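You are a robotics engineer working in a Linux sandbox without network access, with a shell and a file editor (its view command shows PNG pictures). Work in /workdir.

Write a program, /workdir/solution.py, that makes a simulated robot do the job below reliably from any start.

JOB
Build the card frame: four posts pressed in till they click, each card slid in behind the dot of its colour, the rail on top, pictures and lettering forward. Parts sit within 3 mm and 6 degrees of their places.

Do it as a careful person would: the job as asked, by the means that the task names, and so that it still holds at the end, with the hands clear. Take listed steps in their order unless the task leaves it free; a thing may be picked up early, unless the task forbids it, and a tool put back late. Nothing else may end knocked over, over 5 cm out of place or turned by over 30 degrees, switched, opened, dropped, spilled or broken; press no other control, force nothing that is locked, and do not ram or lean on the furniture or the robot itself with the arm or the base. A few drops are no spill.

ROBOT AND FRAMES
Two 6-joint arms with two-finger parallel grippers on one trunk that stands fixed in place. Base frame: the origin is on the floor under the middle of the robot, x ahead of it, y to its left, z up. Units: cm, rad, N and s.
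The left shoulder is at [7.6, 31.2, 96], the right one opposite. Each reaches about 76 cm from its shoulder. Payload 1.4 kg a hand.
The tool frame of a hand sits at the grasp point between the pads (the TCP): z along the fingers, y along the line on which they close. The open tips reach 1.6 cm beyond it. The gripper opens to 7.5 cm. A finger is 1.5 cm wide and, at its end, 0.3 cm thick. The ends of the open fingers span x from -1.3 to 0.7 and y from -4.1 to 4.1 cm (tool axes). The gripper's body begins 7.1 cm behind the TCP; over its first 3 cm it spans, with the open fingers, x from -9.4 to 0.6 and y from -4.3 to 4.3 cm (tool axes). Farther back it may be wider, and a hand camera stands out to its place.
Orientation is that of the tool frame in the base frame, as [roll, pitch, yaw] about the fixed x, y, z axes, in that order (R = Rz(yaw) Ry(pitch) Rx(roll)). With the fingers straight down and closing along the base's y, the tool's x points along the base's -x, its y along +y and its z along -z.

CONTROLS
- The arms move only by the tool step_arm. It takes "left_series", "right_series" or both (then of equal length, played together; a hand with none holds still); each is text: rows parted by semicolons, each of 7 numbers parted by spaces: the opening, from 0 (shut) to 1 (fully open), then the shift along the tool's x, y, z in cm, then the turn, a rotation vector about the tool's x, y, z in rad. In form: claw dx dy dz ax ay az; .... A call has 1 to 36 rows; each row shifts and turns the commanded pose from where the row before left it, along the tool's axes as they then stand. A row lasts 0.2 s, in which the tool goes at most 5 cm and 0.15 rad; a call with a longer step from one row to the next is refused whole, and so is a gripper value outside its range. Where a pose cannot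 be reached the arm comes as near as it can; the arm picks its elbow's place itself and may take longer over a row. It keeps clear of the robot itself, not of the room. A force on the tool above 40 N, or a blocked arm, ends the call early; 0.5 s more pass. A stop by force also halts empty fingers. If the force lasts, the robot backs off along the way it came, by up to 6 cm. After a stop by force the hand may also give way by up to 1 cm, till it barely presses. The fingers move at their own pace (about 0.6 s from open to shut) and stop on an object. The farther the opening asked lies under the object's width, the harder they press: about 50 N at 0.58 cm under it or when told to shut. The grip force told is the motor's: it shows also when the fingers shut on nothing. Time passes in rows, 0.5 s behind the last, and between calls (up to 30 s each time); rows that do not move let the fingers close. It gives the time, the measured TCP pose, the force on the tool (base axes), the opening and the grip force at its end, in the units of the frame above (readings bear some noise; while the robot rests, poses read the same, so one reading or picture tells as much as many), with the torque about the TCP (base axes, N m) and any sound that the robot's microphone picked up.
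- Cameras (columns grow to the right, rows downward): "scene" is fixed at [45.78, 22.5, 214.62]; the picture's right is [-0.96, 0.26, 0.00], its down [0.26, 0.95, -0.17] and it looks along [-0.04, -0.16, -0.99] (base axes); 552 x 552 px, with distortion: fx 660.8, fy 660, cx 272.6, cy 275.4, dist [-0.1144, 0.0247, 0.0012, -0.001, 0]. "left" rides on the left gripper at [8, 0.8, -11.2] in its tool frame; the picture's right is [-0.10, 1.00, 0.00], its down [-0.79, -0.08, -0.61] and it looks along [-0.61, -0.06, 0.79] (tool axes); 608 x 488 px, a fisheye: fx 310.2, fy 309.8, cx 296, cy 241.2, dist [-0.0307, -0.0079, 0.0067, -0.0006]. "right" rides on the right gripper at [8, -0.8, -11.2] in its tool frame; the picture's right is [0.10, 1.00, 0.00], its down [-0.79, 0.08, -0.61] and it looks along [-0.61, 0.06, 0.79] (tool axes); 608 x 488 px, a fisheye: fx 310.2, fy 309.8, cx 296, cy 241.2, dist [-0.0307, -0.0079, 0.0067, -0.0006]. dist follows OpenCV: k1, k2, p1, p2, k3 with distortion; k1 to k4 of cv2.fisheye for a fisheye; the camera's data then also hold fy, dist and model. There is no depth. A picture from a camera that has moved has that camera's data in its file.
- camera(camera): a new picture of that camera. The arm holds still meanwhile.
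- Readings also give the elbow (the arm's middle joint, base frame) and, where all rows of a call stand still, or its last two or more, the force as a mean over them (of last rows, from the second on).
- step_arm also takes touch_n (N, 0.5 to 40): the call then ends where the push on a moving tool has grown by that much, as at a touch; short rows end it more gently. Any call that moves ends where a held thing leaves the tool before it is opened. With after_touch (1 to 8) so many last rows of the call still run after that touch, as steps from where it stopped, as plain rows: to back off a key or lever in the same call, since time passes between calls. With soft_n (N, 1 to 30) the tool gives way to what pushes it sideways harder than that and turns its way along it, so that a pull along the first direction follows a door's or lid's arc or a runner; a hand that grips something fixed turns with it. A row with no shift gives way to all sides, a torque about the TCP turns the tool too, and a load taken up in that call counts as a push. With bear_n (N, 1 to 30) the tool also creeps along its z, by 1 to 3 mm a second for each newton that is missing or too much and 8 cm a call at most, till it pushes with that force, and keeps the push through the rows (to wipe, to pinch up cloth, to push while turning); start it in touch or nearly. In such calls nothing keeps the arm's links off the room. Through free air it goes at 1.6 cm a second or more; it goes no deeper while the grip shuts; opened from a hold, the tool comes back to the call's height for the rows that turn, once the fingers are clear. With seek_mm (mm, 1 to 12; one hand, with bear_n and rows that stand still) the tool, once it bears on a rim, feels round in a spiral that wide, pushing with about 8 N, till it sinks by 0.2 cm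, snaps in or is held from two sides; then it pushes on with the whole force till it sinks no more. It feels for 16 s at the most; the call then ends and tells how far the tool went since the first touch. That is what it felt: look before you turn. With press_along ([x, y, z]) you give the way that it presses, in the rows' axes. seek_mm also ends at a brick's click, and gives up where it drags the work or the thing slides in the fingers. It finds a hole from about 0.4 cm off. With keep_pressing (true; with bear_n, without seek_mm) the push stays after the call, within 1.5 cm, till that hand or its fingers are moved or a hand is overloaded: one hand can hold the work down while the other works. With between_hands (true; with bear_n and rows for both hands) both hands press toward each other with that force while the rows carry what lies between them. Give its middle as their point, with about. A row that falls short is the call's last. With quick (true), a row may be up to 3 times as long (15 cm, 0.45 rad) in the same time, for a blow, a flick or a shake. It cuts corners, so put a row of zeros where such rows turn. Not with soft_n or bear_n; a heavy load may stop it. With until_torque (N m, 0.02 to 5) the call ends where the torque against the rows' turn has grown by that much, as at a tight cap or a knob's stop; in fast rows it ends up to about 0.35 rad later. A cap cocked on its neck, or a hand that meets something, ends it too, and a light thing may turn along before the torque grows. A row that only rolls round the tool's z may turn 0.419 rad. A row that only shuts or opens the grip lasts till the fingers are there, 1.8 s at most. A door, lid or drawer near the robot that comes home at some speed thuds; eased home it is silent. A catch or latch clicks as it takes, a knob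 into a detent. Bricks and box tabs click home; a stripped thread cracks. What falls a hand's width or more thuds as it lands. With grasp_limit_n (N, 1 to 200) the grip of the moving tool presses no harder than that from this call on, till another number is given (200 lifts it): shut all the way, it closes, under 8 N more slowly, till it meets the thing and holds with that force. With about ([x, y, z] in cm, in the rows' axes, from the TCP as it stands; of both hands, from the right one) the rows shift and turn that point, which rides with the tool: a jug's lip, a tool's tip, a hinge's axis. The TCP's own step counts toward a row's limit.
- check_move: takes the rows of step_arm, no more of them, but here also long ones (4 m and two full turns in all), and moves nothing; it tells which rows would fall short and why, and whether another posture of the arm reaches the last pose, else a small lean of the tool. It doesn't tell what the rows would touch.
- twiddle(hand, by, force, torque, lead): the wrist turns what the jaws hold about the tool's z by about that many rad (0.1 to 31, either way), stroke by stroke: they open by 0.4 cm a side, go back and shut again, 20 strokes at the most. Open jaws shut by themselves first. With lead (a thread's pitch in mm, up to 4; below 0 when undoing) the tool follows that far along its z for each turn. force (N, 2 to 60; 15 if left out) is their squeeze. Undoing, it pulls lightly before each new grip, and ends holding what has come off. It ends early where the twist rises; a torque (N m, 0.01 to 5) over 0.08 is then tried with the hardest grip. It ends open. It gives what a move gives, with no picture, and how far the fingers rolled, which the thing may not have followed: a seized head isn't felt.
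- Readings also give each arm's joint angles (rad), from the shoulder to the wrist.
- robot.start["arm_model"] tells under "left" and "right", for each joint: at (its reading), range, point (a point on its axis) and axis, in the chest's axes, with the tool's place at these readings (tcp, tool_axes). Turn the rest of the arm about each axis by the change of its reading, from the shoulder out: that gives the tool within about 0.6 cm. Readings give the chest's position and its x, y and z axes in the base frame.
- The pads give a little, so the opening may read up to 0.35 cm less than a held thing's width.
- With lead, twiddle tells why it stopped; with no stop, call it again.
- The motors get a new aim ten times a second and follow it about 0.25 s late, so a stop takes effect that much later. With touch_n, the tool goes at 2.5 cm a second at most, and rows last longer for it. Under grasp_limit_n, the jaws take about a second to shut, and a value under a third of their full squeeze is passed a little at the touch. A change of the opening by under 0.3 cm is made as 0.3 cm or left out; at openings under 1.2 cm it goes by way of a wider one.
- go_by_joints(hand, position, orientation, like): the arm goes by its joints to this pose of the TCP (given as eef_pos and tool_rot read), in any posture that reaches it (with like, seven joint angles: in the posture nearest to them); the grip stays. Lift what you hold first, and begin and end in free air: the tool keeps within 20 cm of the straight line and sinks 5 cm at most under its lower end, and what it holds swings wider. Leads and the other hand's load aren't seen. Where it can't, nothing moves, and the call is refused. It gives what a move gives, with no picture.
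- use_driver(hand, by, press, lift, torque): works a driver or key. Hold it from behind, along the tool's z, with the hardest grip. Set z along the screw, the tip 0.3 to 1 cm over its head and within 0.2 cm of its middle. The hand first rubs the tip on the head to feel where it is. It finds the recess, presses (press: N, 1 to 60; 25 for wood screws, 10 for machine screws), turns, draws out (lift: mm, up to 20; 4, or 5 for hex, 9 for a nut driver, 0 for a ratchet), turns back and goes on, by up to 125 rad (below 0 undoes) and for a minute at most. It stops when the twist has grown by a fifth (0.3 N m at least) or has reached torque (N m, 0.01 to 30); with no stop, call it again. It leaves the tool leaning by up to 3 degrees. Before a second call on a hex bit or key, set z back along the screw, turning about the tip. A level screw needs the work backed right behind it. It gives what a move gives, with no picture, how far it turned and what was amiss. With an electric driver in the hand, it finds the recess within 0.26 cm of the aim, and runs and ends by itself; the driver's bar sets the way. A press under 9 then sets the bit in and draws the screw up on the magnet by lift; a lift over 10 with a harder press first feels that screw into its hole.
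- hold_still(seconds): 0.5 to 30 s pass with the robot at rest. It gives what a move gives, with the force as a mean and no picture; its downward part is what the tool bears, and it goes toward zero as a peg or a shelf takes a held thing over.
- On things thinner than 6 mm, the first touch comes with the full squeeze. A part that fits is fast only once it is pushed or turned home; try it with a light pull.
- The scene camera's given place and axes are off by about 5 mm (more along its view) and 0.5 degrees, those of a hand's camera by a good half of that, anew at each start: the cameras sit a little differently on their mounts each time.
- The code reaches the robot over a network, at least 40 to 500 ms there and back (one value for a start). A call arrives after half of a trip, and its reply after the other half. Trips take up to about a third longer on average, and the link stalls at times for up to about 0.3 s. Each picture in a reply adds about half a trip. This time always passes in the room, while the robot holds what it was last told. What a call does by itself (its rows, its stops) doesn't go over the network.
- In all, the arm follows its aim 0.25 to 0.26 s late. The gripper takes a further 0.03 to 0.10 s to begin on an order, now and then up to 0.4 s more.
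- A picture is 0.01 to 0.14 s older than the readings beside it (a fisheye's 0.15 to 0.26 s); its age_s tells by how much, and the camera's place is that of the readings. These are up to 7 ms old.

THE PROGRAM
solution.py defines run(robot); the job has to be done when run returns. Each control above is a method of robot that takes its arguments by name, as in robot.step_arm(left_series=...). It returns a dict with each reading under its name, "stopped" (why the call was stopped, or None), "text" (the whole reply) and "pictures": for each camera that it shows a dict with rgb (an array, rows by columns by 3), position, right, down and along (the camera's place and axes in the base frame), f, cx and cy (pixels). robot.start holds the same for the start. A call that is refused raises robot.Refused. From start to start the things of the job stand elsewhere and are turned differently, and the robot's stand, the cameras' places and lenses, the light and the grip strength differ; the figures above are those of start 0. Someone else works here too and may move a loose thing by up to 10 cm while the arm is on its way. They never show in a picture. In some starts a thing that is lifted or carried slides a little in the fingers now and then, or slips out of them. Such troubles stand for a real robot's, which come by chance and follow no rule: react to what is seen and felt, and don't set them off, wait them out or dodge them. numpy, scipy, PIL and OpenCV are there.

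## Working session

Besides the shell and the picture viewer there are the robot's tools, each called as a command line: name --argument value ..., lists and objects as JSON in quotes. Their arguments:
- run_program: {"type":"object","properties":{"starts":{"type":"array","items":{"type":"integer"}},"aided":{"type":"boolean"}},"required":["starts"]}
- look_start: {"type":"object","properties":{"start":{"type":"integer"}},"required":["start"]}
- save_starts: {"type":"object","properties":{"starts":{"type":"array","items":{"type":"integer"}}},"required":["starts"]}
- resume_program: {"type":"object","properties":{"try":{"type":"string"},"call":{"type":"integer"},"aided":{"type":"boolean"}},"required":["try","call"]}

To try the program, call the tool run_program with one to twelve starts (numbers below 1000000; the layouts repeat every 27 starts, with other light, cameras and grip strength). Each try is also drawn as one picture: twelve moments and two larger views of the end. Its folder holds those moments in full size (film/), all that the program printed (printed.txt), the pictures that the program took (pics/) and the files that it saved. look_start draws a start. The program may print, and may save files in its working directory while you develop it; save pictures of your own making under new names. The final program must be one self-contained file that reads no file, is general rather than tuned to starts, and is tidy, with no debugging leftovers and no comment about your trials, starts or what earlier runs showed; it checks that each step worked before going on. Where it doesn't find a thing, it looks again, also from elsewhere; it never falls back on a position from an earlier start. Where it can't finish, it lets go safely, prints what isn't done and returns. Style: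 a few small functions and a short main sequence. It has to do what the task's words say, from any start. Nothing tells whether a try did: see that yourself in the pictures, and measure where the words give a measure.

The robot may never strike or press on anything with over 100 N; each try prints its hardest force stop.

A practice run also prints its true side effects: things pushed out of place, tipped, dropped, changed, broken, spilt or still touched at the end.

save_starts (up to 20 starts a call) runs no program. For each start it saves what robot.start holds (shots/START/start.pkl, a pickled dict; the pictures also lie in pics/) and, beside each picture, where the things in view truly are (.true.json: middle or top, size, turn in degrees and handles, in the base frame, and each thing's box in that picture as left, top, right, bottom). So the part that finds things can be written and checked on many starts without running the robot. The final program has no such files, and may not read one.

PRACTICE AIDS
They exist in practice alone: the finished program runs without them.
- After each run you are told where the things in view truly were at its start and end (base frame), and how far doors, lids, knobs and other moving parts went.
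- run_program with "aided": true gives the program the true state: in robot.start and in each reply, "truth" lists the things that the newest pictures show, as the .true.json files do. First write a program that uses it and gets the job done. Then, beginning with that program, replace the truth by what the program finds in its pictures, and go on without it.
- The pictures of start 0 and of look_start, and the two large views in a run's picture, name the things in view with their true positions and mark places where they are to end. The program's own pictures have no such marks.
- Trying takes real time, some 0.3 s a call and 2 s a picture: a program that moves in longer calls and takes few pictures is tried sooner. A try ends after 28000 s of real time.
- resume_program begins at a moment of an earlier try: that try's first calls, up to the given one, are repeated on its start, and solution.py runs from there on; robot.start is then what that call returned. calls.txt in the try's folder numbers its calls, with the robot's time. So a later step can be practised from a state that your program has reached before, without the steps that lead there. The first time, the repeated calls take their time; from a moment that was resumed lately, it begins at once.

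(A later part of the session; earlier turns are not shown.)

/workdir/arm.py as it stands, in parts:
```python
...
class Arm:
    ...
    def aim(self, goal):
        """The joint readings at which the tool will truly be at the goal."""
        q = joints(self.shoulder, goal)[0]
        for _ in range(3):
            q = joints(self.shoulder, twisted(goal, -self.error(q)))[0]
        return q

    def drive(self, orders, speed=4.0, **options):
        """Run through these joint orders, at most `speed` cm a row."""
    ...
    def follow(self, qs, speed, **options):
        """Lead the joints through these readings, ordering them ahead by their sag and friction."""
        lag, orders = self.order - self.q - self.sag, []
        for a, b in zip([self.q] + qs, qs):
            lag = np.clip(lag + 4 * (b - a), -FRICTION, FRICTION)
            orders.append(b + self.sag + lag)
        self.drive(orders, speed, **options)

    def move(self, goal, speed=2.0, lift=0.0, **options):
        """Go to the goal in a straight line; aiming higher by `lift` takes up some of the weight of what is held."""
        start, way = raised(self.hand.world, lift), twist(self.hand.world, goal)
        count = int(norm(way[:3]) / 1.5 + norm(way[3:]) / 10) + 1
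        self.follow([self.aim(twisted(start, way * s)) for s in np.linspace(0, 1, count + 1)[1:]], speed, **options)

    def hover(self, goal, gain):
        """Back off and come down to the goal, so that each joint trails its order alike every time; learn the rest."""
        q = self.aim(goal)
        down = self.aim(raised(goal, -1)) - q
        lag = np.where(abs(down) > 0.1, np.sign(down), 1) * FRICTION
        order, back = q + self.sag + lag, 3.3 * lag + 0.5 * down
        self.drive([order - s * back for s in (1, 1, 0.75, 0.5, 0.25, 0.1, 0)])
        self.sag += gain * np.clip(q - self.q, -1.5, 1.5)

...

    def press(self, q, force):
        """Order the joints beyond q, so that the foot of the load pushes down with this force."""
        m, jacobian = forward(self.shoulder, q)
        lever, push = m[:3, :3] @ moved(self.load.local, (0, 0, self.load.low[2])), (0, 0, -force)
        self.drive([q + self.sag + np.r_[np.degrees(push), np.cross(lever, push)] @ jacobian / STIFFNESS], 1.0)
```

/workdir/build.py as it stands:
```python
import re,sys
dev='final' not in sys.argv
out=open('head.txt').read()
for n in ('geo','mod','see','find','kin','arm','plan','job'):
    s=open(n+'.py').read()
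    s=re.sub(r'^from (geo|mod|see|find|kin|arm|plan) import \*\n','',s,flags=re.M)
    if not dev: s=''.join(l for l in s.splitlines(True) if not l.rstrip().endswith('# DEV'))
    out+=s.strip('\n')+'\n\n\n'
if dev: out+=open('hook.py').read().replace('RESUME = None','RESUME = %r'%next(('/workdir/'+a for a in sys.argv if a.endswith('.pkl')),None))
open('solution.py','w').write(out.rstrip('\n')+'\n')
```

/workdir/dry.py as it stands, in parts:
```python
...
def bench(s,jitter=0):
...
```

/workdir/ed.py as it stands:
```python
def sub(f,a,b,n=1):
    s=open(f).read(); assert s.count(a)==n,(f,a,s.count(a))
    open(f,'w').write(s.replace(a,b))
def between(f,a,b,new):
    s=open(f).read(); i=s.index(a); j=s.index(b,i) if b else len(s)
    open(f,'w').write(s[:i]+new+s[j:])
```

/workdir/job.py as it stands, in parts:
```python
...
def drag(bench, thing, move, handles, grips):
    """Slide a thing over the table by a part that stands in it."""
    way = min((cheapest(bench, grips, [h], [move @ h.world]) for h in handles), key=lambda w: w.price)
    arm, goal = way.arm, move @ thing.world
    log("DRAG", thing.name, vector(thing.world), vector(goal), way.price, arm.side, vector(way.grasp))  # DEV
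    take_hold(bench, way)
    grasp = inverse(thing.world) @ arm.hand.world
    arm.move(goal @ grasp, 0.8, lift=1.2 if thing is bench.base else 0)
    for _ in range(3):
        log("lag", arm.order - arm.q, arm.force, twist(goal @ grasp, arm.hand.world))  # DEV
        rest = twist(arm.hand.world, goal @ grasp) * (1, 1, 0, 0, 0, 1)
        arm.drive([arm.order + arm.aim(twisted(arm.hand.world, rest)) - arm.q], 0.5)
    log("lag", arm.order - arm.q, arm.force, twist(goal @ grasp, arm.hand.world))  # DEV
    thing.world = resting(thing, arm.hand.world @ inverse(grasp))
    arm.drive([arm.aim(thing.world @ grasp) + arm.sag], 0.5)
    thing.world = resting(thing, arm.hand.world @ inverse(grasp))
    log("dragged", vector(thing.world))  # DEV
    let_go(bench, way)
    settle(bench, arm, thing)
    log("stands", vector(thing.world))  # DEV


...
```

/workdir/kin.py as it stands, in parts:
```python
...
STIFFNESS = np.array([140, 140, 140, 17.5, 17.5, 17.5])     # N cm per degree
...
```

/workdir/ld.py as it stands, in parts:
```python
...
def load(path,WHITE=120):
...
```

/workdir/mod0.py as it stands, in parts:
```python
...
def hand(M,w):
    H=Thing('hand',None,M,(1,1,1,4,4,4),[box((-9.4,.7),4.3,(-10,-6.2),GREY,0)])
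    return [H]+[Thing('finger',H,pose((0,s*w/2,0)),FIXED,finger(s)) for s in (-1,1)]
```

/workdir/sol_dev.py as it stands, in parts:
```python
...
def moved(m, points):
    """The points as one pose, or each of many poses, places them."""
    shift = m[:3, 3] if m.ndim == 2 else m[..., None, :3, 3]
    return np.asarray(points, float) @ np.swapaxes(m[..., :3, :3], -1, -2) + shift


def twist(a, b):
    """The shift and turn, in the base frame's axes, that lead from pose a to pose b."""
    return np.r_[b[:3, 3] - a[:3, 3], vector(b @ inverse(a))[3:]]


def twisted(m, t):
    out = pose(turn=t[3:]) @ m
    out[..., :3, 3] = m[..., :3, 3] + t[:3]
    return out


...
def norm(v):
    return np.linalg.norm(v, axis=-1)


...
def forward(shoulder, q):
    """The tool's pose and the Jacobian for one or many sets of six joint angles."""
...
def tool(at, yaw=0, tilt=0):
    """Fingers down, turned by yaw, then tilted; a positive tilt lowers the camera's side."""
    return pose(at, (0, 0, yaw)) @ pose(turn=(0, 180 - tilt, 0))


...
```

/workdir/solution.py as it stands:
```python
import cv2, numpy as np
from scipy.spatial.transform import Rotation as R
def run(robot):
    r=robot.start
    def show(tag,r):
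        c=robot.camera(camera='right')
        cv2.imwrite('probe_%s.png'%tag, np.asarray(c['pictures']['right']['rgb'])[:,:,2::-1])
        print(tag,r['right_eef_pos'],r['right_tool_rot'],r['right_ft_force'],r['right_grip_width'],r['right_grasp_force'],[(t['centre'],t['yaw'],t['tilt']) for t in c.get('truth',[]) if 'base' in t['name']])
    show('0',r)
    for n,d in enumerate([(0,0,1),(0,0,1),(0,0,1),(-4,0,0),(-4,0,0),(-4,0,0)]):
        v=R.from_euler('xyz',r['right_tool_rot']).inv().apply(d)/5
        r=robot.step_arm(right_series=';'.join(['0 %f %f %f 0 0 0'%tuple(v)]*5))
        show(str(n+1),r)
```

resume_program --try "024_start26" --call 87 --aided true

```text
start 26: the program ran to its end; ended at 205 s after 13 calls; force stops 0; side effects: frame post is still touched; picture: runs/028_start26/film.png
truly, at the start (base frame, cm): frame base middle [53.3, -9.5, 76.1], turned -75.0 degrees; prize card middle [54.9, -36.5, 81.1], turned -81.0 degrees; prize card middle [48.6, -35.2, 81.1], turned -81.0 degrees; prize card middle [43.1, -38.5, 81.1], turned -81.0 degrees; frame rail middle [38.1, -10.6, 75.8], turned -93.0 degrees; grooved post middle [45.0, 24.2, 82.4], turned -118.0 degrees; grooved post middle [53.8, 19.5, 82.4], turned -118.0 degrees; grooved post middle [42.4, 19.2, 82.4], turned -118.0 degrees; grooved post middle [51.2, 14.6, 82.4], turned -118.0 degrees; card holder middle [48.8, -36.3, 76.3], turned -81.0 degrees; block battery middle [63.5, -23.5, 75.8], turned -90.0 degrees; post holder middle [48.1, 19.4, 76.1], turned -118.0 degrees; battery tester test button middle [67.7, -14.0, 77.8], slid to -0.0 (shut 0.0, open 0.3); plastic drawer tag middle [62.0, -33.0, 75.3], turned -90.0 degrees; colored pencil middle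 [69.0, 1.4, 83.3], turned 0.0 degrees; block battery middle [68.5, -23.5, 75.8], turned -90.0 degrees
truly, at the end (base frame, cm): frame base middle [41.1, -10.0, 76.2], turned -77.0 degrees; prize card middle [54.9, -36.5, 81.1], turned -81.0 degrees; prize card middle [48.6, -35.2, 81.1], turned -81.0 degrees; prize card middle [43.1, -38.5, 81.1], turned -81.0 degrees; frame rail middle [49.2, 39.8, 75.8], turned -63.0 degrees; grooved post middle [45.0, 24.2, 82.4], turned -118.0 degrees; grooved post middle [53.8, 19.5, 82.4], turned -118.0 degrees; grooved post middle [40.3, -5.9, 82.5], turned 103.0 degrees; grooved post middle [51.2, 14.6, 82.4], turned -118.0 degrees; post holder middle [48.1, 19.4, 76.1], turned -118.0 degrees; battery tester test button middle [67.7, -14.0, 77.8], slid to -0.0 (shut 0.0, open 0.3); block battery middle [63.5, -23.5, 75.8], turned -90.0 degrees; colored pencil middle [69.0, 1.4, 83.3], turned 0.0 degrees; colored pencil middle [71.5, -2.9, 83.3], turned 0.0 degrees; pencil cup middle [71.5, 0.0, 79.0], turned 0.0 degrees; card holder middle [48.8, -36.3, 76.3], turned -81.0 degrees
truly, parts that move: battery tester test button slides from 0 (shut) to 3 (open) mm: -0 at the start, -0 to -0 on the way, -0 at the end; paint mixer run button slides from 0 (shut) to 3 (open) mm: -0 at the start, -0 to -0 on the way, -0 at the end; mixer cup turns from 0 (shut) to 360 (open) degrees: 0 at the start, 0 to 0 on the way, 0 at the end
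0 [51.87, -4.64, 82.39] [-3.114, 0.405, -2.854] [0.1, -0.4, 3.6] 1.62 56.5 [([53.3, -9.5, 76.1], -75.0, 0)]
1 [51.87, -4.66, 82.41] [-3.114, 0.405, -2.854] [-5.2, -3.2, -0.7] 1.62 57.0 [([53.3, -9.5, 76.1], -75.0, 0)]
2 [51.79, -4.69, 82.53] [-3.112, 0.396, -2.85] [-4.2, -2.4, -5.8] 1.62 56.8 [([53.1, -9.6, 76.1], -74.0, 1)]
3 [51.3, -4.9, 82.64] [-3.111, 0.372, -2.847] [-1.2, -2.3, -5.0] 1.62 56.9 [([52.5, -9.8, 76.2], -74.0, 2)]
4 [48.72, -4.83, 82.62] [-3.112, 0.405, -2.862] [7.3, 3.9, -4.7] 1.62 56.9 [([50.0, -9.8, 76.1], -75.0, 0)]
5 [44.3, -4.86, 82.61] [-3.114, 0.393, -2.869] [5.7, 3.1, -5.8] 1.62 56.8 [([45.5, -9.8, 76.1], -76.0, 1)]
6 [40.02, -5.05, 82.6] [-3.114, 0.373, -2.871] [4.4, 1.1, -5.5] 1.62 56.5 [([41.1, -10.0, 76.2], -77.0, 2)]
```

```bash
cd /workdir && cat > e.py <<'EOF'
from ed import *
between('arm.py','    def move(self, goal','    def hover','''    def move(self, goal, speed=2.0, lift=0.0, **options):
        """Go to the goal in a straight line, pulling up with the force `lift`."""
        start, way = self.hand.world, twist(self.hand.world, goal)
        count = int(norm(way[:3]) / 1.5 + norm(way[3:]) / 10) + 1
        qs = [self.aim(twisted(start, way * s)) for s in np.linspace(0, 1, count + 1)[1:]]
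        self.follow([q + self.lead(q, lift) for q in qs], speed, **options)

''')
between('arm.py','    def press(self, q, force):',None,'''    def lead(self, q, force, point=(0, 0, 0)):
        """How far the soft joints have to be ordered beyond q for this upward force at a point of the tool."""
        m, jacobian = forward(self.shoulder, q)
        return np.r_[0, 0, np.degrees(force), np.cross(m[:3, :3] @ point, (0, 0, force))] @ jacobian / STIFFNESS

    def press(self, q, force):
        """Push the foot of the load down with this force, from the joint angles q."""
        self.drive([q + self.sag + self.lead(q, -force, moved(self.load.local, (0, 0, self.load.low[2])))], 1.0)
''')
sub('job.py','lift=1.2 if thing is bench.base else 0','lift=4.5 if thing is bench.base else 0')
EOF
python3 e.py; python3 build.py runs/024_start26/state_123.pkl
```

```text
(no output)
```

resume_program --try "024_start26" --call 58 --aided true

```text
start 26: the program ran to its end; ended at 682 s after 294 calls; force stops 0; side effects: none; picture: runs/029_start26/film.png
truly, at the start (base frame, cm): frame base middle [53.3, -9.5, 76.1], turned -75.0 degrees; prize card middle [54.9, -36.5, 81.1], turned -81.0 degrees; prize card middle [48.6, -35.2, 81.1], turned -81.0 degrees; prize card middle [43.1, -38.5, 81.1], turned -81.0 degrees; frame rail middle [38.1, -10.6, 75.8], turned -93.0 degrees; grooved post middle [45.0, 24.2, 82.4], turned -118.0 degrees; grooved post middle [53.8, 19.5, 82.4], turned -118.0 degrees; grooved post middle [42.4, 19.2, 82.4], turned -118.0 degrees; grooved post middle [51.2, 14.6, 82.4], turned -118.0 degrees; card holder middle [48.8, -36.3, 76.3], turned -81.0 degrees; block battery middle [63.5, -23.5, 75.8], turned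 -90.0 degrees; post holder middle [48.1, 19.4, 76.1], turned -118.0 degrees; battery tester test button middle [67.7, -14.0, 77.8], slid to -0.0 (shut 0.0, open 0.3); plastic drawer tag middle [62.0, -33.0, 75.3], turned -90.0 degrees; colored pencil middle [69.0, 1.4, 83.3], turned 0.0 degrees; block battery middle [68.5, -23.5, 75.8], turned -90.0 degrees
truly, at the end (base frame, cm): frame base middle [38.4, -11.2, 76.1], turned -88.0 degrees; prize card middle [38.2, -2.7, 82.3], turned -88.0 degrees; prize card middle [38.4, -11.1, 82.3], turned -88.0 degrees; prize card middle [38.7, -19.5, 82.3], turned -89.0 degrees; frame rail middle [38.4, -11.1, 88.5], turned -88.0 degrees; grooved post middle [38.1, 1.4, 82.5], turned 91.0 degrees; grooved post middle [38.5, -15.4, 82.5], turned 92.0 degrees; grooved post middle [38.3, -7.0, 82.5], turned 92.0 degrees; grooved post middle [38.8, -23.8, 82.5], turned -89.0 degrees; card holder middle [48.8, -36.3, 76.3], turned -81.0 degrees
truly, parts that move: battery tester test button slides from 0 (shut) to 3 (open) mm: -0 at the start, -0 to -0 on the way, -0 at the end; paint mixer run button slides from 0 (shut) to 3 (open) mm: -0 at the start, -0 to -0 on the way, -0 at the end; tag printer clear button slides from 0 (shut) to 3 (open) mm: -0 at the start, -0 to -0 on the way, -0 at the end; tag printer print button slides from 0 (shut) to 3 (open) mm: -0 at the start, -0 to -0 on the way, -0 at the end; tag printer o button slides from 0 (shut) to 3 (open) mm: -0 at the start, -0 to -0 on the way, -0 at the end; tag printer r button slides from 0 (shut) to 3 (open) mm: -0 at the start, -0 to -0 on the way, -0 at the end; tag printer m button slides from 0 (shut) to 3 (open) mm: -0 at the start, -0 to -0 on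 the way, -0 at the end
```

```bash
cd /workdir && python3 sm.py 029; grep -h "^DRAG\|^lag\|^dragged\|^stands" runs/029_start26/log.txt | cut -c1-200
```

```text
runs/029_start26 | ASIDE | DRAG base | P-12.6 l p0:.. | P4.2 l p15:. | P12.6 r p26:. | R0.0 r p4:. z-0.06 t435 | B8.4 r p4:....... z0.02 t545 | G-8.4 r p8:. z-0.06 t598 | RAIL0.0 l p9:.. z0.05 t666
DRAG base [ 53.35  -9.43  75.     0.     0.   -74.73] [ 38.35 -10.93  75.    -0.    -0.   -90.73] 3.6405846536998183 right [  -0.     -0.2     4.5  -116.4   116.4    20.53]
lag [ 0.51 -1.89  0.21  1.33  0.45 -2.32] [ 5.4  3.1 -2.1] [ 1.49  0.4   0.37  0.36 -3.09  1.52]
lag [ 0.1  -1.97  0.26  1.6   0.65 -2.59] [ 4.1  1.9 -2.7] [-0.03  0.23  0.37  0.23 -3.4   0.6 ]
lag [-0.01 -1.67 -0.13  1.71  0.42 -2.58] [ 3.7  4.3 -3.3] [-0.19  0.03  0.39  0.41 -3.28  0.17]
lag [-0.1  -1.42 -0.5   1.77  0.4  -2.52] [ 2.7  2.  -3.8] [-0.16 -0.04  0.39  0.4  -3.23  0.04]
dragged [ 38.26 -11.15  75.    -0.    -0.   -90.03]
stands [ 38.42 -11.11  75.    -0.    -0.   -88.15]
```

```bash
cd /workdir && python3 build.py && cp solution.py sol_dev.py
```

```text
(no output)
```

run_program --starts '[12,13,15,16,17,19,20,21,22,24,25,9]' --aided true

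```text
start 12: the program ran to its end; ended at 191 s after 114 calls; force stops 0; side effects: none; picture: runs/030_start12/film.png
truly, at the start (base frame, cm): frame base middle [50.8, 0.5, 76.1], turned 96.0 degrees; prize card middle [53.5, -25.6, 81.1], turned -86.0 degrees; prize card middle [47.3, -23.5, 81.1], turned -86.0 degrees; prize card middle [41.5, -26.3, 81.1], turned -86.0 degrees; frame rail middle [39.1, -1.1, 75.8], turned -82.0 degrees; grooved post middle [40.5, 33.4, 82.4], turned -101.0 degrees; grooved post middle [50.3, 31.5, 82.4], turned -101.0 degrees; grooved post middle [39.4, 27.9, 82.4], turned -101.0 degrees; grooved post middle [49.2, 26.0, 82.4], turned -101.0 degrees; post holder middle [44.9, 29.7, 76.1], turned -101.0 degrees; card holder middle [47.4, -24.7, 76.3], turned -86.0 degrees; colored pencil middle [69.0, 11.4, 83.3], turned 0.0 degrees; cased trading card middle [66.0, 22.5, 75.3], turned -90.0 degrees; colored pencil middle [71.5, 7.1, 83.3], turned 0.0 degrees
truly, at the end (base frame, cm): frame base middle [50.8, 0.5, 76.1], turned 96.0 degrees; prize card middle [53.5, -25.6, 81.1], turned -86.0 degrees; prize card middle [47.3, -23.5, 81.1], turned -86.0 degrees; prize card middle [41.5, -26.3, 81.1], turned -86.0 degrees; frame rail middle [40.0, 0.0, 76.2], turned -83.0 degrees; grooved post middle [40.5, 33.4, 82.4], turned -101.0 degrees; grooved post middle [50.3, 31.5, 82.4], turned -101.0 degrees; grooved post middle [39.4, 27.9, 82.4], turned -101.0 degrees; grooved post middle [50.4, 4.7, 82.5], turned -84.0 degrees; post holder middle [44.9, 29.7, 76.1], turned -101.0 degrees; card holder middle [47.4, -24.7, 76.3], turned -86.0 degrees
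truly, parts that move: battery tester test button slides from 0 (shut) to 3 (open) mm: -0 at the start, -0 to -0 on the way, -0 at the end
Setback: the left arm was stopped (stopped in row 3 (left hand): the held thing left the tool; the commanded pose is now the measured one)
Setback: the rail or its place is out of reach
Setback: the rail or its place is out of reach
Setback: the rail or its place is out of reach
Setback: the rail or its place is out of reach
Setback: the rail or its place is out of reach
Setback: the rail or its place is out of reach
Setback: the rail or its place is out of reach
Not done: a post, a post, a post, the green card, the red card, the blue card, the rail

start 13: the program ran to its end; ended at 420 s after 270 calls; force stops 0; side effects: none; picture: runs/030_start13/film.png
truly, at the start (base frame, cm): frame base middle [47.6, -8.4, 76.1], turned -91.0 degrees; prize card middle [49.5, -39.4, 81.1], turned -97.0 degrees; prize card middle [43.9, -36.2, 81.1], turned -97.0 degrees; prize card middle [37.7, -37.8, 81.1], turned -97.0 degrees; frame rail middle [33.2, -9.3, 75.8], turned -96.0 degrees; grooved post middle [35.5, 19.7, 82.4], turned -98.0 degrees; grooved post middle [45.4, 18.3, 82.4], turned -98.0 degrees; grooved post middle [34.7, 14.2, 82.4], turned -98.0 degrees; grooved post middle [44.6, 12.8, 82.4], turned -98.0 degrees; card holder middle [43.8, -37.4, 76.3], turned -97.0 degrees; block battery middle [58.5, -23.5, 75.8], turned -90.0 degrees; plastic drawer tag middle [57.0, -33.0, 75.3], turned -90.0 degrees; battery tester test button middle [62.7, -14.0, 77.8], slid to -0.0 (shut 0.0, open 0.3); tag printer clear button middle [62.4, -33.2, 78.8], slid to -0.0 (shut 0.0, open 0.3); block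 battery middle [63.5, -23.5, 75.8], turned -90.0 degrees; tag printer m button middle [65.2, -31.7, 78.8], slid to -0.0 (shut 0.0, open 0.3)
truly, at the end (base frame, cm): frame base middle [43.2, -8.6, 76.1], turned -107.0 degrees; prize card middle [45.7, -0.5, 82.3], turned -107.0 degrees; prize card middle [43.1, -8.6, 82.3], turned -107.0 degrees; prize card middle [40.7, -16.5, 82.3], turned -107.0 degrees; frame rail middle [43.2, -8.6, 88.5], turned -107.0 degrees; grooved post middle [44.4, -4.6, 82.5], turned -107.0 degrees; grooved post middle [39.4, -20.6, 82.5], turned -107.0 degrees; grooved post middle [41.9, -12.6, 82.5], turned -107.0 degrees; grooved post middle [46.9, 3.4, 82.5], turned -107.0 degrees; card holder middle [43.8, -37.4, 76.3], turned -97.0 degrees; post holder middle [40.0, 16.2, 76.1], turned -98.0 degrees; plastic drawer tag middle [57.0, -41.0, 75.3], turned -90.0 degrees
truly, parts that move: battery tester test button slides from 0 (shut) to 3 (open) mm: -0 at the start, -0 to -0 on the way, -0 at the end; tag printer clear button slides from 0 (shut) to 3 (open) mm: -0 at the start, -0 to -0 on the way, -0 at the end; tag printer m button slides from 0 (shut) to 3 (open) mm: -0 at the start, -0 to -0 on the way, -0 at the end; tag printer print button slides from 0 (shut) to 3 (open) mm: -0 at the start, -0 to -0 on the way, -0 at the end; tag printer r button slides from 0 (shut) to 3 (open) mm: -0 at the start, -0 to -0 on the way, -0 at the end; tag printer s button slides from 0 (shut) to 3 (open) mm: -0 at the start, -0 to -0 on the way, -0 at the end; tag printer o button slides from 0 (shut) to 3 (open) mm: -0 at the start, -0 to -0 on the way, -0 at the end

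start 15: the program ran to its end; ended at 642 s after 323 calls; force stops 0; side effects: none; picture: runs/030_start15/film.png
truly, at the start (base frame, cm): frame base middle [52.7, -3.9, 76.1], turned -80.0 degrees; prize card middle [52.9, -28.9, 81.1], turned -65.0 degrees; prize card middle [46.5, -29.3, 81.1], turned -65.0 degrees; prize card middle [42.0, -34.0, 81.1], turned -65.0 degrees; frame rail middle [39.8, -1.5, 75.8], turned -82.0 degrees; grooved post middle [42.0, 29.1, 82.4], turned -112.0 degrees; grooved post middle [51.3, 25.3, 82.4], turned -112.0 degrees; grooved post middle [39.9, 23.9, 82.4], turned -112.0 degrees; grooved post middle [49.1, 20.1, 82.4], turned -112.0 degrees; card holder middle [47.0, -30.4, 76.3], turned -65.0 degrees; post holder middle [45.6, 24.6, 76.1], turned -112.0 degrees; block battery middle [63.5, -18.5, 75.8], turned -90.0 degrees; plastic drawer tag middle [62.0, -28.0, 75.3], turned -90.0 degrees; battery tester test button middle [67.7, -9.0, 77.8], slid to -0.0 (shut 0.0, open 0.3); block battery middle [68.5, -18.5, 75.8], turned -90.0 degrees; tag printer clear button middle [67.4, -28.2, 78.8], slid to -0.0 (shut 0.0, open 0.3)
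truly, at the end (base frame, cm): frame base middle [38.7, -2.9, 76.1], turned -86.0 degrees; prize card middle [38.2, 5.4, 82.3], turned -86.0 degrees; prize card middle [38.7, -2.9, 82.3], turned -86.0 degrees; prize card middle [39.3, -11.3, 82.3], turned -86.0 degrees; frame rail middle [38.7, -2.9, 88.5], turned -86.0 degrees; grooved post middle [39.6, -15.5, 82.5], turned -86.0 degrees; grooved post middle [39.0, -7.1, 82.5], turned 94.0 degrees; grooved post middle [38.4, 1.3, 82.5], turned -85.0 degrees; grooved post middle [37.8, 9.7, 82.5], turned 94.0 degrees; card holder middle [44.7, -29.9, 76.3], turned -90.0 degrees; post holder middle [45.6, 24.8, 76.1], turned -113.0 degrees
truly, parts that move: battery tester test button slides from 0 (shut) to 3 (open) mm: -0 at the start, -0 to -0 on the way, -0 at the end; tag printer clear button slides from 0 (shut) to 3 (open) mm: -0 at the start, -0 to -0 on the way, -0 at the end; paint mixer run button slides from 0 (shut) to 3 (open) mm: -0 at the start, -0 to -0 on the way, -0 at the end; tag printer print button slides from 0 (shut) to 3 (open) mm: -0 at the start, -0 to -0 on the way, -0 at the end; tag printer r button slides from 0 (shut) to 3 (open) mm: -0 at the start, -0 to -0 on the way, -0 at the end; tag printer o button slides from 0 (shut) to 3 (open) mm: -0 at the start, -0 to -0 on the way, -0 at the end
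Setback: the base is not where it was

start 16: the program ran to its end; ended at 573 s after 312 calls; force stops 0; side effects: none; picture: runs/030_start16/film.png
truly, at the start (base frame, cm): frame base middle [51.9, 2.5, 76.1], turned 104.0 degrees; prize card middle [55.8, -26.4, 81.1], turned -86.0 degrees; prize card middle [49.7, -24.4, 81.1], turned -86.0 degrees; prize card middle [43.8, -27.2, 81.1], turned -86.0 degrees; frame rail middle [38.6, -0.7, 75.8], turned -83.0 degrees; grooved post middle [43.4, 30.0, 82.4], turned -72.0 degrees; grooved post middle [52.8, 33.1, 82.4], turned -72.0 degrees; grooved post middle [45.1, 24.7, 82.4], turned -72.0 degrees; grooved post middle [54.6, 27.8, 82.4], turned -72.0 degrees; card holder middle [49.7, -25.6, 76.3], turned -86.0 degrees; block battery middle [63.5, -13.5, 75.8], turned -90.0 degrees; post holder middle [49.0, 28.9, 76.1], turned -72.0 degrees; plastic drawer tag middle [62.0, -23.0, 75.3], turned -90.0 degrees; battery tester test button middle [67.7, -4.0, 77.8], slid to -0.0 (shut 0.0, open 0.3); tag printer clear button middle [67.4, -23.2, 78.8], slid to -0.0 (shut 0.0, open 0.3); block battery middle [68.5, -13.5, 75.8], turned -90.0 degrees
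truly, at the end (base frame, cm): frame base middle [38.1, -1.7, 76.1], turned 88.0 degrees; prize card middle [37.7, -10.0, 82.3], turned 88.0 degrees; prize card middle [38.1, -1.6, 82.3], turned 88.0 degrees; prize card middle [38.4, 6.7, 82.3], turned 88.0 degrees; frame rail middle [38.0, -1.6, 88.5], turned 88.0 degrees; grooved post middle [38.3, 2.5, 82.5], turned -93.0 degrees; grooved post middle [37.9, -5.9, 82.5], turned -92.0 degrees; grooved post middle [38.6, 10.9, 82.5], turned -93.0 degrees; grooved post middle [37.6, -14.3, 82.5], turned -92.0 degrees; post holder middle [49.0, 28.9, 76.1], turned -72.0 degrees; card holder middle [47.0, -27.2, 76.3], turned -63.0 degrees
truly, parts that move: battery tester test button slides from 0 (shut) to 3 (open) mm: -0 at the start, -0 to -0 on the way, -0 at the end; tag printer clear button slides from 0 (shut) to 3 (open) mm: -0 at the start, -0 to -0 on the way, -0 at the end; paint mixer run button slides from 0 (shut) to 3 (open) mm: -0 at the start, -0 to -0 on the way, -0 at the end; mixer cup turns from 0 (shut) to 360 (open) degrees: 0 at the start, 0 to 0 on the way, 0 at the end; card scanner scan button slides from 0 (shut) to 3 (open) mm: -0 at the start, -0 to -0 on the way, -0 at the end; tag printer print button slides from 0 (shut) to 3 (open) mm: -0 at the start, -0 to -0 on the way, -0 at the end; tag printer r button slides from 0 (shut) to 3 (open) mm: -0 at the start, -0 to -0 on the way, -0 at the end; tag printer s button slides from 0 (shut) to 3 (open) mm: -0 at the start, -0 to -0 on the way, -0 at the end
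Setback: cannot make out the colours

start 17: the program ran to its end; ended at 484 s after 272 calls; force stops 0; side effects: none; picture: runs/030_start17/film.png
truly, at the start (base frame, cm): frame base middle [49.3, -9.8, 76.1], turned -90.0 degrees; prize card middle [48.0, -34.5, 81.1], turned -88.0 degrees; prize card middle [42.0, -32.3, 81.1], turned -88.0 degrees; prize card middle [36.0, -34.9, 81.1], turned -88.0 degrees; frame rail middle [37.9, -3.3, 75.8], turned -78.0 degrees; grooved post middle [32.9, 22.2, 82.4], turned -89.0 degrees; grooved post middle [42.9, 22.4, 82.4], turned -89.0 degrees; grooved post middle [33.0, 16.6, 82.4], turned -89.0 degrees; grooved post middle [43.0, 16.8, 82.4], turned -89.0 degrees; post holder middle [38.0, 19.5, 76.1], turned -89.0 degrees; card holder middle [42.0, -33.5, 76.3], turned -88.0 degrees; block battery middle [58.5, -23.5, 75.8], turned -90.0 degrees; plastic drawer tag middle [57.0, -33.0, 75.3], turned -90.0 degrees; battery tester test button middle [62.7, -14.0, 77.8], slid to -0.0 (shut 0.0, open 0.3); tag printer clear button middle [62.4, -33.2, 78.8], slid to -0.0 (shut 0.0, open 0.3); block battery middle [63.5, -23.5, 75.8], turned -90.0 degrees
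truly, at the end (base frame, cm): frame base middle [37.1, -2.3, 76.1], turned -114.0 degrees; prize card middle [40.5, 5.4, 82.3], turned -113.0 degrees; prize card middle [37.1, -2.2, 82.3], turned -114.0 degrees; prize card middle [33.6, -10.0, 82.3], turned -114.0 degrees; frame rail middle [37.0, -2.3, 88.5], turned -114.0 degrees; grooved post middle [42.1, 9.3, 82.5], turned -114.0 degrees; grooved post middle [38.8, 1.6, 82.5], turned -114.0 degrees; grooved post middle [35.4, -6.1, 82.5], turned -114.0 degrees; grooved post middle [32.0, -13.8, 82.5], turned -114.0 degrees; card holder middle [42.0, -33.5, 76.3], turned -88.0 degrees; post holder middle [38.0, 19.5, 76.1], turned -89.0 degrees; plastic drawer tag middle [57.0, -41.0, 75.3], turned -90.0 degrees; quarter coin middle [59.3, -53.4, 75.5], turned 4.0 degrees; plastic drawer tag middle [57.0, -33.0, 75.3], turned -90.0 degrees; tag printer print button middle [62.4, -44.8, 78.8], slid to -0.0 (shut 0.0, open 0.3); quarter coin middle [59.3, -57.0, 75.5], turned -174.0 degrees
truly, parts that move: battery tester test button slides from 0 (shut) to 3 (open) mm: -0 at the start, -0 to -0 on the way, -0 at the end; tag printer clear button slides from 0 (shut) to 3 (open) mm: -0 at the start, -0 to -0 on the way, -0 at the end; tag printer m button slides from 0 (shut) to 3 (open) mm: -0 at the start, -0 to -0 on the way, -0 at the end; tag printer print button slides from 0 (shut) to 3 (open) mm: -0 at the start, -0 to -0 on the way, -0 at the end; paint mixer run button slides from 0 (shut) to 3 (open) mm: -0 at the start, -0 to -0 on the way, -0 at the end; mixer cup turns from 0 (shut) to 360 (open) degrees: 0 at the start, 0 to 0 on the way, 0 at the end; tag printer o button slides from 0 (shut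) to 3 (open) mm: -0 at the start, -0 to -0 on the way, -0 at the end; tag printer r button slides from 0 (shut) to 3 (open) mm: -0 at the start, -0 to -0 on the way, -0 at the end

start 19: the program ran to its end; ended at 570 s after 365 calls; force stops 0; side effects: none; picture: runs/030_start19/film.png
truly, at the start (base frame, cm): frame base middle [51.3, -4.3, 76.1], turned -91.0 degrees; prize card middle [54.6, -31.4, 81.1], turned -89.0 degrees; prize card middle [48.5, -29.1, 81.1], turned -89.0 degrees; prize card middle [42.6, -31.6, 81.1], turned -89.0 degrees; frame rail middle [43.4, 0.5, 75.8], turned -96.0 degrees; grooved post middle [44.8, 28.2, 82.4], turned -92.0 degrees; grooved post middle [54.8, 27.9, 82.4], turned -92.0 degrees; grooved post middle [44.7, 22.6, 82.4], turned -92.0 degrees; grooved post middle [54.6, 22.3, 82.4], turned -92.0 degrees; card holder middle [48.6, -30.3, 76.3], turned -89.0 degrees; post holder middle [49.7, 25.3, 76.1], turned -92.0 degrees; block battery middle [63.5, -18.5, 75.8], turned -90.0 degrees; plastic drawer tag middle [62.0, -28.0, 75.3], turned -90.0 degrees; battery tester test button middle [67.7, -9.0, 77.8], slid to -0.0 (shut 0.0, open 0.3); block battery middle [68.5, -18.5, 75.8], turned -90.0 degrees; tag printer clear button middle [67.4, -28.2, 78.8], slid to -0.0 (shut 0.0, open 0.3)
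truly, at the end (base frame, cm): frame base middle [42.3, -6.4, 76.1], turned -89.0 degrees; prize card middle [42.2, 1.9, 82.3], turned -89.0 degrees; prize card middle [42.3, -6.4, 82.3], turned -89.0 degrees; prize card middle [42.4, -14.8, 82.3], turned -89.0 degrees; frame rail middle [42.3, -6.4, 88.5], turned -89.0 degrees; grooved post middle [42.3, -10.6, 82.5], turned -89.0 degrees; grooved post middle [42.4, -19.0, 82.5], turned -89.0 degrees; grooved post middle [42.2, 6.2, 82.5], turned -90.0 degrees; grooved post middle [42.2, -2.2, 82.5], turned -89.0 degrees; card holder middle [48.0, -30.4, 76.3], turned -101.0 degrees; post holder middle [49.7, 25.3, 76.1], turned -92.0 degrees
truly, parts that move: battery tester test button slides from 0 (shut) to 3 (open) mm: -0 at the start, -0 to -0 on the way, -0 at the end; tag printer clear button slides from 0 (shut) to 3 (open) mm: -0 at the start, -0 to -0 on the way, -0 at the end; paint mixer run button slides from 0 (shut) to 3 (open) mm: -0 at the start, -0 to -0 on the way, -0 at the end; mixer cup turns from 0 (shut) to 360 (open) degrees: 0 at the start, 0 to 0 on the way, 0 at the end; card scanner scan button slides from 0 (shut) to 3 (open) mm: -0 at the start, -0 to -0 on the way, -0 at the end; tag printer print button slides from 0 (shut) to 3 (open) mm: -0 at the start, -0 to -0 on the way, -0 at the end; tag printer r button slides from 0 (shut) to 3 (open) mm: -0 at the start, -0 to -0 on the way, -0 at the end; tag printer o button slides from 0 (shut) to 3 (open) mm: -0 at the start, -0 to -0 on the way, -0 at the end

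start 20: the program ran to its end; ended at 249 s after 160 calls; force stops 0; side effects: none; picture: runs/030_start20/film.png
truly, at the start (base frame, cm): frame base middle [47.3, -8.9, 76.1], turned 73.0 degrees; prize card middle [48.4, -33.3, 81.1], turned -74.0 degrees; prize card middle [42.0, -32.6, 81.1], turned -74.0 degrees; prize card middle [36.8, -36.5, 81.1], turned -74.0 degrees; frame rail middle [34.1, -7.3, 75.8], turned -93.0 degrees; grooved post middle [34.3, 17.8, 82.4], turned -77.0 degrees; grooved post middle [44.1, 20.0, 82.4], turned -77.0 degrees; grooved post middle [35.6, 12.3, 82.4], turned -77.0 degrees; grooved post middle [45.3, 14.6, 82.4], turned -77.0 degrees; card holder middle [42.3, -33.8, 76.3], turned -74.0 degrees; block battery middle [58.5, -23.5, 75.8], turned -90.0 degrees; plastic drawer tag middle [57.0, -33.0, 75.3], turned -90.0 degrees; battery tester test button middle [62.7, -14.0, 77.8], slid to -0.0 (shut 0.0, open 0.3); tag printer clear button middle [62.4, -33.2, 78.8], slid to -0.0 (shut 0.0, open 0.3); block battery middle [63.5, -23.5, 75.8], turned -90.0 degrees; tag printer m button middle [65.2, -31.7, 78.8], slid to -0.0 (shut 0.0, open 0.3)
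truly, at the end (base frame, cm): frame base middle [41.0, -9.1, 76.1], turned 88.0 degrees; prize card middle [48.4, -33.3, 81.1], turned -74.0 degrees; prize card middle [42.0, -32.6, 81.1], turned -74.0 degrees; prize card middle [36.8, -36.5, 81.1], turned -74.0 degrees; frame rail middle [34.1, -7.3, 75.8], turned -93.0 degrees; grooved post middle [41.1, -4.9, 82.5], turned -92.0 degrees; grooved post middle [41.4, 3.5, 82.5], turned -92.0 degrees; grooved post middle [55.7, -15.4, 75.8], turned -118.0 degrees; grooved post middle [40.9, -13.3, 82.5], turned -91.0 degrees; card holder middle [42.3, -33.8, 76.3], turned -74.0 degrees; plastic drawer tag middle [57.0, -41.0, 75.3], turned -90.0 degrees; post holder middle [39.8, 16.2, 76.1], turned -77.0 degrees; quarter coin middle [59.3, -53.4, 75.5], turned 4.0 degrees; tag printer print button middle [62.4, -44.8, 78.8], slid to -0.0 (shut 0.0, open 0.3); plastic drawer tag middle [57.0, -33.0, 75.3], turned -90.0 degrees; transfer coaster middle [61.5, 48.0, 76.0], turned -3.0 degrees
truly, parts that move: battery tester test button slides from 0 (shut) to 3 (open) mm: -0 at the start, -0 to -0 on the way, -0 at the end; tag printer clear button slides from 0 (shut) to 3 (open) mm: -0 at the start, -0 to -0 on the way, -0 at the end; tag printer m button slides from 0 (shut) to 3 (open) mm: -0 at the start, -0 to -0 on the way, -0 at the end; tag printer print button slides from 0 (shut) to 3 (open) mm: -0 at the start, -0 to -0 on the way, -0 at the end; tag printer o button slides from 0 (shut) to 3 (open) mm: -0 at the start, -0 to -0 on the way, -0 at the end
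Setback: the right arm was stopped (stopped in row 12 (right hand): the held thing left the tool; the commanded pose is now the measured one)
Setback: the post or its place is out of reach
Setback: the post or its place is out of reach
Setback: the post or its place is out of reach
Setback: the post or its place is out of reach
Setback: the post or its place is out of reach
Setback: the post or its place is out of reach
Setback: the post or its place is out of reach
Setback: the post or its place is out of reach
Not done: a post, the green card, the red card, the blue card, the rail

start 21: the program ran to its end; ended at 422 s after 241 calls; force stops 0; side effects: frame post is still touched; picture: runs/030_start21/film.png
truly, at the start (base frame, cm): frame base middle [40.9, -13.8, 76.1], turned -94.0 degrees; prize card middle [45.2, -41.0, 81.1], turned -103.0 degrees; prize card middle [39.9, -37.3, 81.1], turned -103.0 degrees; prize card middle [33.5, -38.3, 81.1], turned -103.0 degrees; frame rail middle [29.7, -12.8, 75.8], turned -95.0 degrees; grooved post middle [30.7, 16.9, 82.4], turned -88.0 degrees; grooved post middle [40.6, 17.2, 82.4], turned -88.0 degrees; grooved post middle [30.8, 11.3, 82.4], turned -88.0 degrees; grooved post middle [40.8, 11.6, 82.4], turned -88.0 degrees; post holder middle [35.7, 14.3, 76.1], turned -88.0 degrees; card holder middle [39.7, -38.5, 76.3], turned -103.0 degrees; block battery middle [53.5, -28.5, 75.8], turned -90.0 degrees; plastic drawer tag middle [52.0, -38.0, 75.3], turned -90.0 degrees; battery tester test button middle [57.7, -19.0, 77.8], slid to -0.0 (shut 0.0, open 0.3); tag printer clear button middle [57.4, -38.2, 78.8], slid to -0.0 (shut 0.0, open 0.3); block battery middle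 [58.5, -28.5, 75.8], turned -90.0 degrees
truly, at the end (base frame, cm): frame base middle [21.4, -41.0, 75.3], turned -91.0 degrees; prize card middle [45.2, -41.1, 81.1], turned -102.0 degrees; prize card middle [39.8, -37.5, 81.1], turned -102.0 degrees; prize card middle [31.2, -47.5, 80.0], turned 78.0 degrees; frame rail middle [22.8, -4.4, 5.4], turned 117.0 degrees; grooved post middle [19.0, -28.4, 81.2], turned -90.0 degrees; grooved post middle [26.5, -54.9, 75.8], turned -9.0 degrees; grooved post middle [18.9, -36.8, 81.2], turned -91.0 degrees; grooved post middle [18.8, -45.2, 81.1], turned -91.0 degrees; card holder middle [39.5, -38.6, 76.3], turned -102.0 degrees; plastic drawer tag middle [52.0, -46.0, 75.3], turned -90.0 degrees; plastic drawer tag middle [52.0, -38.0, 75.3], turned -90.0 degrees; tag printer print button middle [57.4, -49.8, 78.8], slid to -0.0 (shut 0.0, open 0.3); transfer coaster middle [56.5, 43.0, 76.0], turned -3.0 degrees; transfer coaster middle [56.5, 43.0, 75.3], turned 3.0 degrees; tag printer clear button middle [57.4, -38.2, 78.8], slid to -0.0 (shut 0.0, open 0.3)
truly, parts that move: battery tester test button slides from 0 (shut) to 3 (open) mm: -0 at the start, -0 to -0 on the way, -0 at the end; tag printer clear button slides from 0 (shut) to 3 (open) mm: -0 at the start, -0 to -0 on the way, -0 at the end; tag printer m button slides from 0 (shut) to 3 (open) mm: -0 at the start, -0 to -0 on the way, -0 at the end; tag printer print button slides from 0 (shut) to 3 (open) mm: -0 at the start, -0 to -0 on the way, -0 at the end; paint mixer run button slides from 0 (shut) to 3 (open) mm: -0 at the start, -0 to -0 on the way, -0 at the end
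Setback: the right arm was stopped (out of reach)
Setback: cannot find the base
Setback: cannot find the base
Setback: cannot find the base
Setback: cannot find the base
Setback: cannot find the base
Setback: cannot find the base
Setback: cannot find the base or the rail
While leaving: the right arm was stopped (out of reach)
While leaving: the right arm was stopped (out of reach)
Not done: a post, the green card, the red card, the blue card, the rail

start 22: the program ran to its end; ended at 602 s after 318 calls; force stops 0; side effects: none; picture: runs/030_start22/film.png
truly, at the start (base frame, cm): frame base middle [49.0, -2.7, 76.1], turned -92.0 degrees; prize card middle [49.7, -32.1, 81.1], turned -83.0 degrees; prize card middle [43.4, -30.5, 81.1], turned -83.0 degrees; prize card middle [37.7, -33.6, 81.1], turned -83.0 degrees; frame rail middle [36.1, 0.0, 75.8], turned -95.0 degrees; grooved post middle [33.1, 26.2, 82.4], turned -91.0 degrees; grooved post middle [43.1, 26.0, 82.4], turned -91.0 degrees; grooved post middle [33.0, 20.6, 82.4], turned -91.0 degrees; grooved post middle [43.0, 20.4, 82.4], turned -91.0 degrees; post holder middle [38.0, 23.3, 76.1], turned -91.0 degrees; card holder middle [43.6, -31.7, 76.3], turned -83.0 degrees; block battery middle [58.5, -18.5, 75.8], turned -90.0 degrees; colored pencil middle [64.0, 6.4, 83.3], turned 0.0 degrees; plastic drawer tag middle [57.0, -28.0, 75.3], turned -90.0 degrees; cased trading card middle [61.0, 17.5, 75.3], turned -90.0 degrees; battery tester test button middle [62.7, -9.0, 77.8], slid to -0.0 (shut 0.0, open 0.3)
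truly, at the end (base frame, cm): frame base middle [34.8, 0.3, 76.1], turned -99.0 degrees; prize card middle [36.1, 8.7, 82.3], turned -99.0 degrees; prize card middle [34.8, 0.3, 82.3], turned -99.0 degrees; prize card middle [33.4, -8.0, 82.3], turned -99.0 degrees; frame rail middle [34.8, 0.3, 88.5], turned -99.0 degrees; grooved post middle [32.8, -12.1, 82.5], turned -99.0 degrees; grooved post middle [36.7, 12.7, 82.5], turned -98.0 degrees; grooved post middle [34.1, -3.9, 82.5], turned -98.0 degrees; grooved post middle [35.4, 4.4, 82.5], turned -99.0 degrees; card holder middle [43.7, -31.7, 76.3], turned -83.0 degrees; post holder middle [38.0, 23.3, 76.1], turned -91.0 degrees; plastic drawer tag middle [57.0, -36.0, 75.3], turned -90.0 degrees; quarter coin middle [59.3, -48.4, 75.5], turned 4.0 degrees; quarter coin middle [59.3, -52.0, 75.5], turned -174.0 degrees; nickel coin middle [59.3, -55.6, 75.5], turned -3.0 degrees; tag printer print button middle [62.4, -39.8, 78.8], slid to -0.0 (shut 0.0, open 0.3)
truly, parts that move: battery tester test button slides from 0 (shut) to 3 (open) mm: -0 at the start, -0 to -0 on the way, -0 at the end; tag printer clear button slides from 0 (shut) to 3 (open) mm: -0 at the start, -0 to -0 on the way, -0 at the end; tag printer print button slides from 0 (shut) to 3 (open) mm: -0 at the start, -0 to -0 on the way, -0 at the end; heat press power switch turns from 0 (shut) to 50 (open) degrees: -0 at the start, -0 to -0 on the way, -0 at the end; tag printer o button slides from 0 (shut) to 3 (open) mm: -0 at the start, -0 to -0 on the way, -0 at the end; tag printer r button slides from 0 (shut) to 3 (open) mm: -0 at the start, -0 to -0 on the way, -0 at the end; paint mixer run button slides from 0 (shut)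 to 3 (open) mm: -0 at the start, -0 to -0 on the way, -0 at the end; mixer cup turns from 0 (shut) to 360 (open) degrees: 0 at the start, 0 to 0 on the way, 0 at the end
Setback: the rail is not where it was

start 24: the program ran to its end; ended at 502 s after 287 calls; force stops 0; side effects: none; picture: runs/030_start24/film.png
truly, at the start (base frame, cm): frame base middle [42.9, -13.5, 76.1], turned -102.0 degrees; prize card middle [45.9, -40.6, 81.1], turned -93.0 degrees; prize card middle [40.0, -37.9, 81.1], turned -93.0 degrees; prize card middle [33.9, -40.0, 81.1], turned -93.0 degrees; frame rail middle [30.0, -9.4, 75.8], turned -81.0 degrees; grooved post middle [33.8, 15.6, 82.4], turned -84.0 degrees; grooved post middle [43.7, 16.7, 82.4], turned -84.0 degrees; grooved post middle [34.4, 10.1, 82.4], turned -84.0 degrees; grooved post middle [44.3, 11.1, 82.4], turned -84.0 degrees; card holder middle [40.0, -39.1, 76.3], turned -93.0 degrees; block battery middle [53.5, -28.5, 75.8], turned -90.0 degrees; battery tester test button middle [57.7, -19.0, 77.8], slid to -0.0 (shut 0.0, open 0.3); plastic drawer tag middle [52.0, -38.0, 75.3], turned -90.0 degrees; block battery middle [58.5, -28.5, 75.8], turned -90.0 degrees; tag printer clear button middle [57.4, -38.2, 78.8], slid to -0.0 (shut 0.0, open 0.3); transfer coaster middle [56.5, 43.0, 76.0], turned -3.0 degrees
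truly, at the end (base frame, cm): frame base middle [42.9, -13.5, 76.1], turned -102.0 degrees; prize card middle [44.6, -5.4, 82.3], turned -102.0 degrees; prize card middle [42.9, -13.5, 82.3], turned -102.0 degrees; prize card middle [41.1, -21.7, 82.3], turned -102.0 degrees; frame rail middle [42.8, -13.5, 88.5], turned -102.0 degrees; grooved post middle [45.5, -1.2, 82.5], turned -102.0 degrees; grooved post middle [40.2, -25.8, 82.5], turned -102.0 degrees; grooved post middle [43.8, -9.4, 82.5], turned -102.0 degrees; grooved post middle [42.0, -17.6, 82.5], turned -102.0 degrees; card holder middle [40.0, -39.1, 76.3], turned -93.0 degrees; plastic drawer tag middle [52.0, -46.0, 75.3], turned -90.0 degrees; plastic drawer tag middle [52.0, -38.0, 75.3], turned -90.0 degrees; tag printer print button middle [57.4, -49.8, 78.8], slid to -0.0 (shut 0.0, open 0.3); tag printer clear button middle [57.4, -38.2, 78.8], slid to -0.0 (shut 0.0, open 0.3); quarter coin middle [54.3, -58.4, 75.5], turned 4.0 degrees; transfer coaster middle [56.5, 43.0, 76.0], turned -3.0 degrees
truly, parts that move: battery tester test button slides from 0 (shut) to 3 (open) mm: -0 at the start, -0 to -0 on the way, -0 at the end; tag printer clear button slides from 0 (shut) to 3 (open) mm: -0 at the start, -0 to -0 on the way, -0 at the end; tag printer print button slides from 0 (shut) to 3 (open) mm: -0 at the start, -0 to -0 on the way, -0 at the end; card scanner scan button slides from 0 (shut) to 3 (open) mm: -0 at the start, -0 to -0 on the way, -0 at the end; tag printer m button slides from 0 (shut) to 3 (open) mm: -0 at the start, -0 to -0 on the way, -0 at the end; tag printer o button slides from 0 (shut) to 3 (open) mm: -0 at the start, -0 to -0 on the way, -0 at the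 end; tag printer r button slides from 0 (shut) to 3 (open) mm: -0 at the start, -0 to -0 on the way, -0 at the end

start 25: the program ran to its end; ended at 191 s after 116 calls; force stops 0; side effects: none; picture: runs/030_start25/film.png
truly, at the start (base frame, cm): frame base middle [52.3, -1.4, 76.1], turned 104.0 degrees; prize card middle [51.7, -31.5, 81.1], turned -79.0 degrees; prize card middle [45.3, -30.3, 81.1], turned -79.0 degrees; prize card middle [39.9, -33.8, 81.1], turned -79.0 degrees; frame rail middle [39.5, -1.8, 75.8], turned -99.0 degrees; grooved post middle [42.7, 25.8, 82.4], turned -100.0 degrees; grooved post middle [52.6, 24.0, 82.4], turned -100.0 degrees; grooved post middle [41.8, 20.3, 82.4], turned -100.0 degrees; grooved post middle [51.6, 18.5, 82.4], turned -100.0 degrees; card holder middle [45.6, -31.5, 76.3], turned -79.0 degrees; post holder middle [47.2, 22.1, 76.1], turned -100.0 degrees; block battery middle [63.5, -18.5, 75.8], turned -90.0 degrees; battery tester test button middle [67.7, -9.0, 77.8], slid to -0.0 (shut 0.0, open 0.3); plastic drawer tag middle [62.0, -28.0, 75.3], turned -90.0 degrees; block battery middle [68.5, -18.5, 75.8], turned -90.0 degrees; colored pencil middle [69.0, 6.4, 83.3], turned 0.0 degrees
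truly, at the end (base frame, cm): frame base middle [52.3, -1.4, 76.1], turned 104.0 degrees; prize card middle [51.7, -31.5, 81.1], turned -79.0 degrees; prize card middle [45.3, -30.3, 81.1], turned -79.0 degrees; prize card middle [39.9, -33.8, 81.1], turned -79.0 degrees; frame rail middle [41.1, -1.6, 76.2], turned -101.0 degrees; grooved post middle [42.7, 25.8, 82.4], turned -100.0 degrees; grooved post middle [52.6, 24.0, 82.4], turned -100.0 degrees; grooved post middle [41.8, 20.3, 82.4], turned -100.0 degrees; grooved post middle [51.3, 2.6, 82.5], turned -76.0 degrees; card holder middle [45.6, -31.5, 76.3], turned -79.0 degrees; post holder middle [47.2, 22.1, 76.1], turned -100.0 degrees
truly, parts that move: battery tester test button slides from 0 (shut) to 3 (open) mm: -0 at the start, -0 to -0 on the way, -0 at the end; tag printer clear button slides from 0 (shut) to 3 (open) mm: -0 at the start, -0 to -0 on the way, -0 at the end
Setback: the post is not where it was
Setback: the left arm was stopped (stopped in row 4 (left hand): the held thing left the tool; the commanded pose is now the measured one)
Setback: the rail or its place is out of reach
Setback: the rail or its place is out of reach
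Setback: the rail or its place is out of reach
Setback: the rail or its place is out of reach
Setback: the rail or its place is out of reach
Setback: the rail or its place is out of reach
Setback: the rail or its place is out of reach
Not done: a post, a post, a post, the green card, the red card, the blue card, the rail

start 9: the program ran to its end; ended at 119 s after 81 calls; force stops 0; side effects: none; picture: runs/030_start9/film.png
truly, at the start (base frame, cm): frame base middle [56.4, -2.5, 76.1], turned -85.0 degrees; prize card middle [60.1, -27.5, 81.1], turned -85.0 degrees; prize card middle [53.9, -25.6, 81.1], turned -85.0 degrees; prize card middle [48.1, -28.5, 81.1], turned -85.0 degrees; frame rail middle [45.7, -3.1, 75.8], turned -102.0 degrees; grooved post middle [43.9, 25.3, 82.4], turned -95.0 degrees; grooved post middle [53.9, 24.4, 82.4], turned -95.0 degrees; grooved post middle [43.4, 19.7, 82.4], turned -95.0 degrees; grooved post middle [53.3, 18.8, 82.4], turned -95.0 degrees; card holder middle [54.0, -26.8, 76.3], turned -85.0 degrees; post holder middle [48.6, 22.0, 76.1], turned -95.0 degrees; block battery middle [68.5, -18.5, 75.8], turned -90.0 degrees
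truly, at the end (base frame, cm): frame base middle [56.4, -2.5, 76.1], turned -85.0 degrees; prize card middle [60.1, -27.5, 81.1], turned -85.0 degrees; prize card middle [53.9, -25.6, 81.1], turned -85.0 degrees; prize card middle [48.1, -28.5, 81.1], turned -85.0 degrees; frame rail middle [45.7, -3.1, 75.8], turned -102.0 degrees; grooved post middle [43.9, 25.3, 82.4], turned -95.0 degrees; grooved post middle [53.9, 24.4, 82.4], turned -95.0 degrees; grooved post middle [43.4, 19.7, 82.4], turned -95.0 degrees; grooved post middle [53.3, 18.8, 82.4], turned -95.0 degrees; post holder middle [48.6, 22.0, 76.1], turned -95.0 degrees; card holder middle [54.0, -26.8, 76.3], turned -85.0 degrees
Setback: cannot make out the colours
Setback: cannot make out the colours
Setback: cannot make out the colours
Setback: cannot make out the colours
Setback: cannot make out the colours
Setback: cannot make out the colours
Setback: cannot make out the colours
Setback: cannot make out the colours
Not done: the whole frame
```

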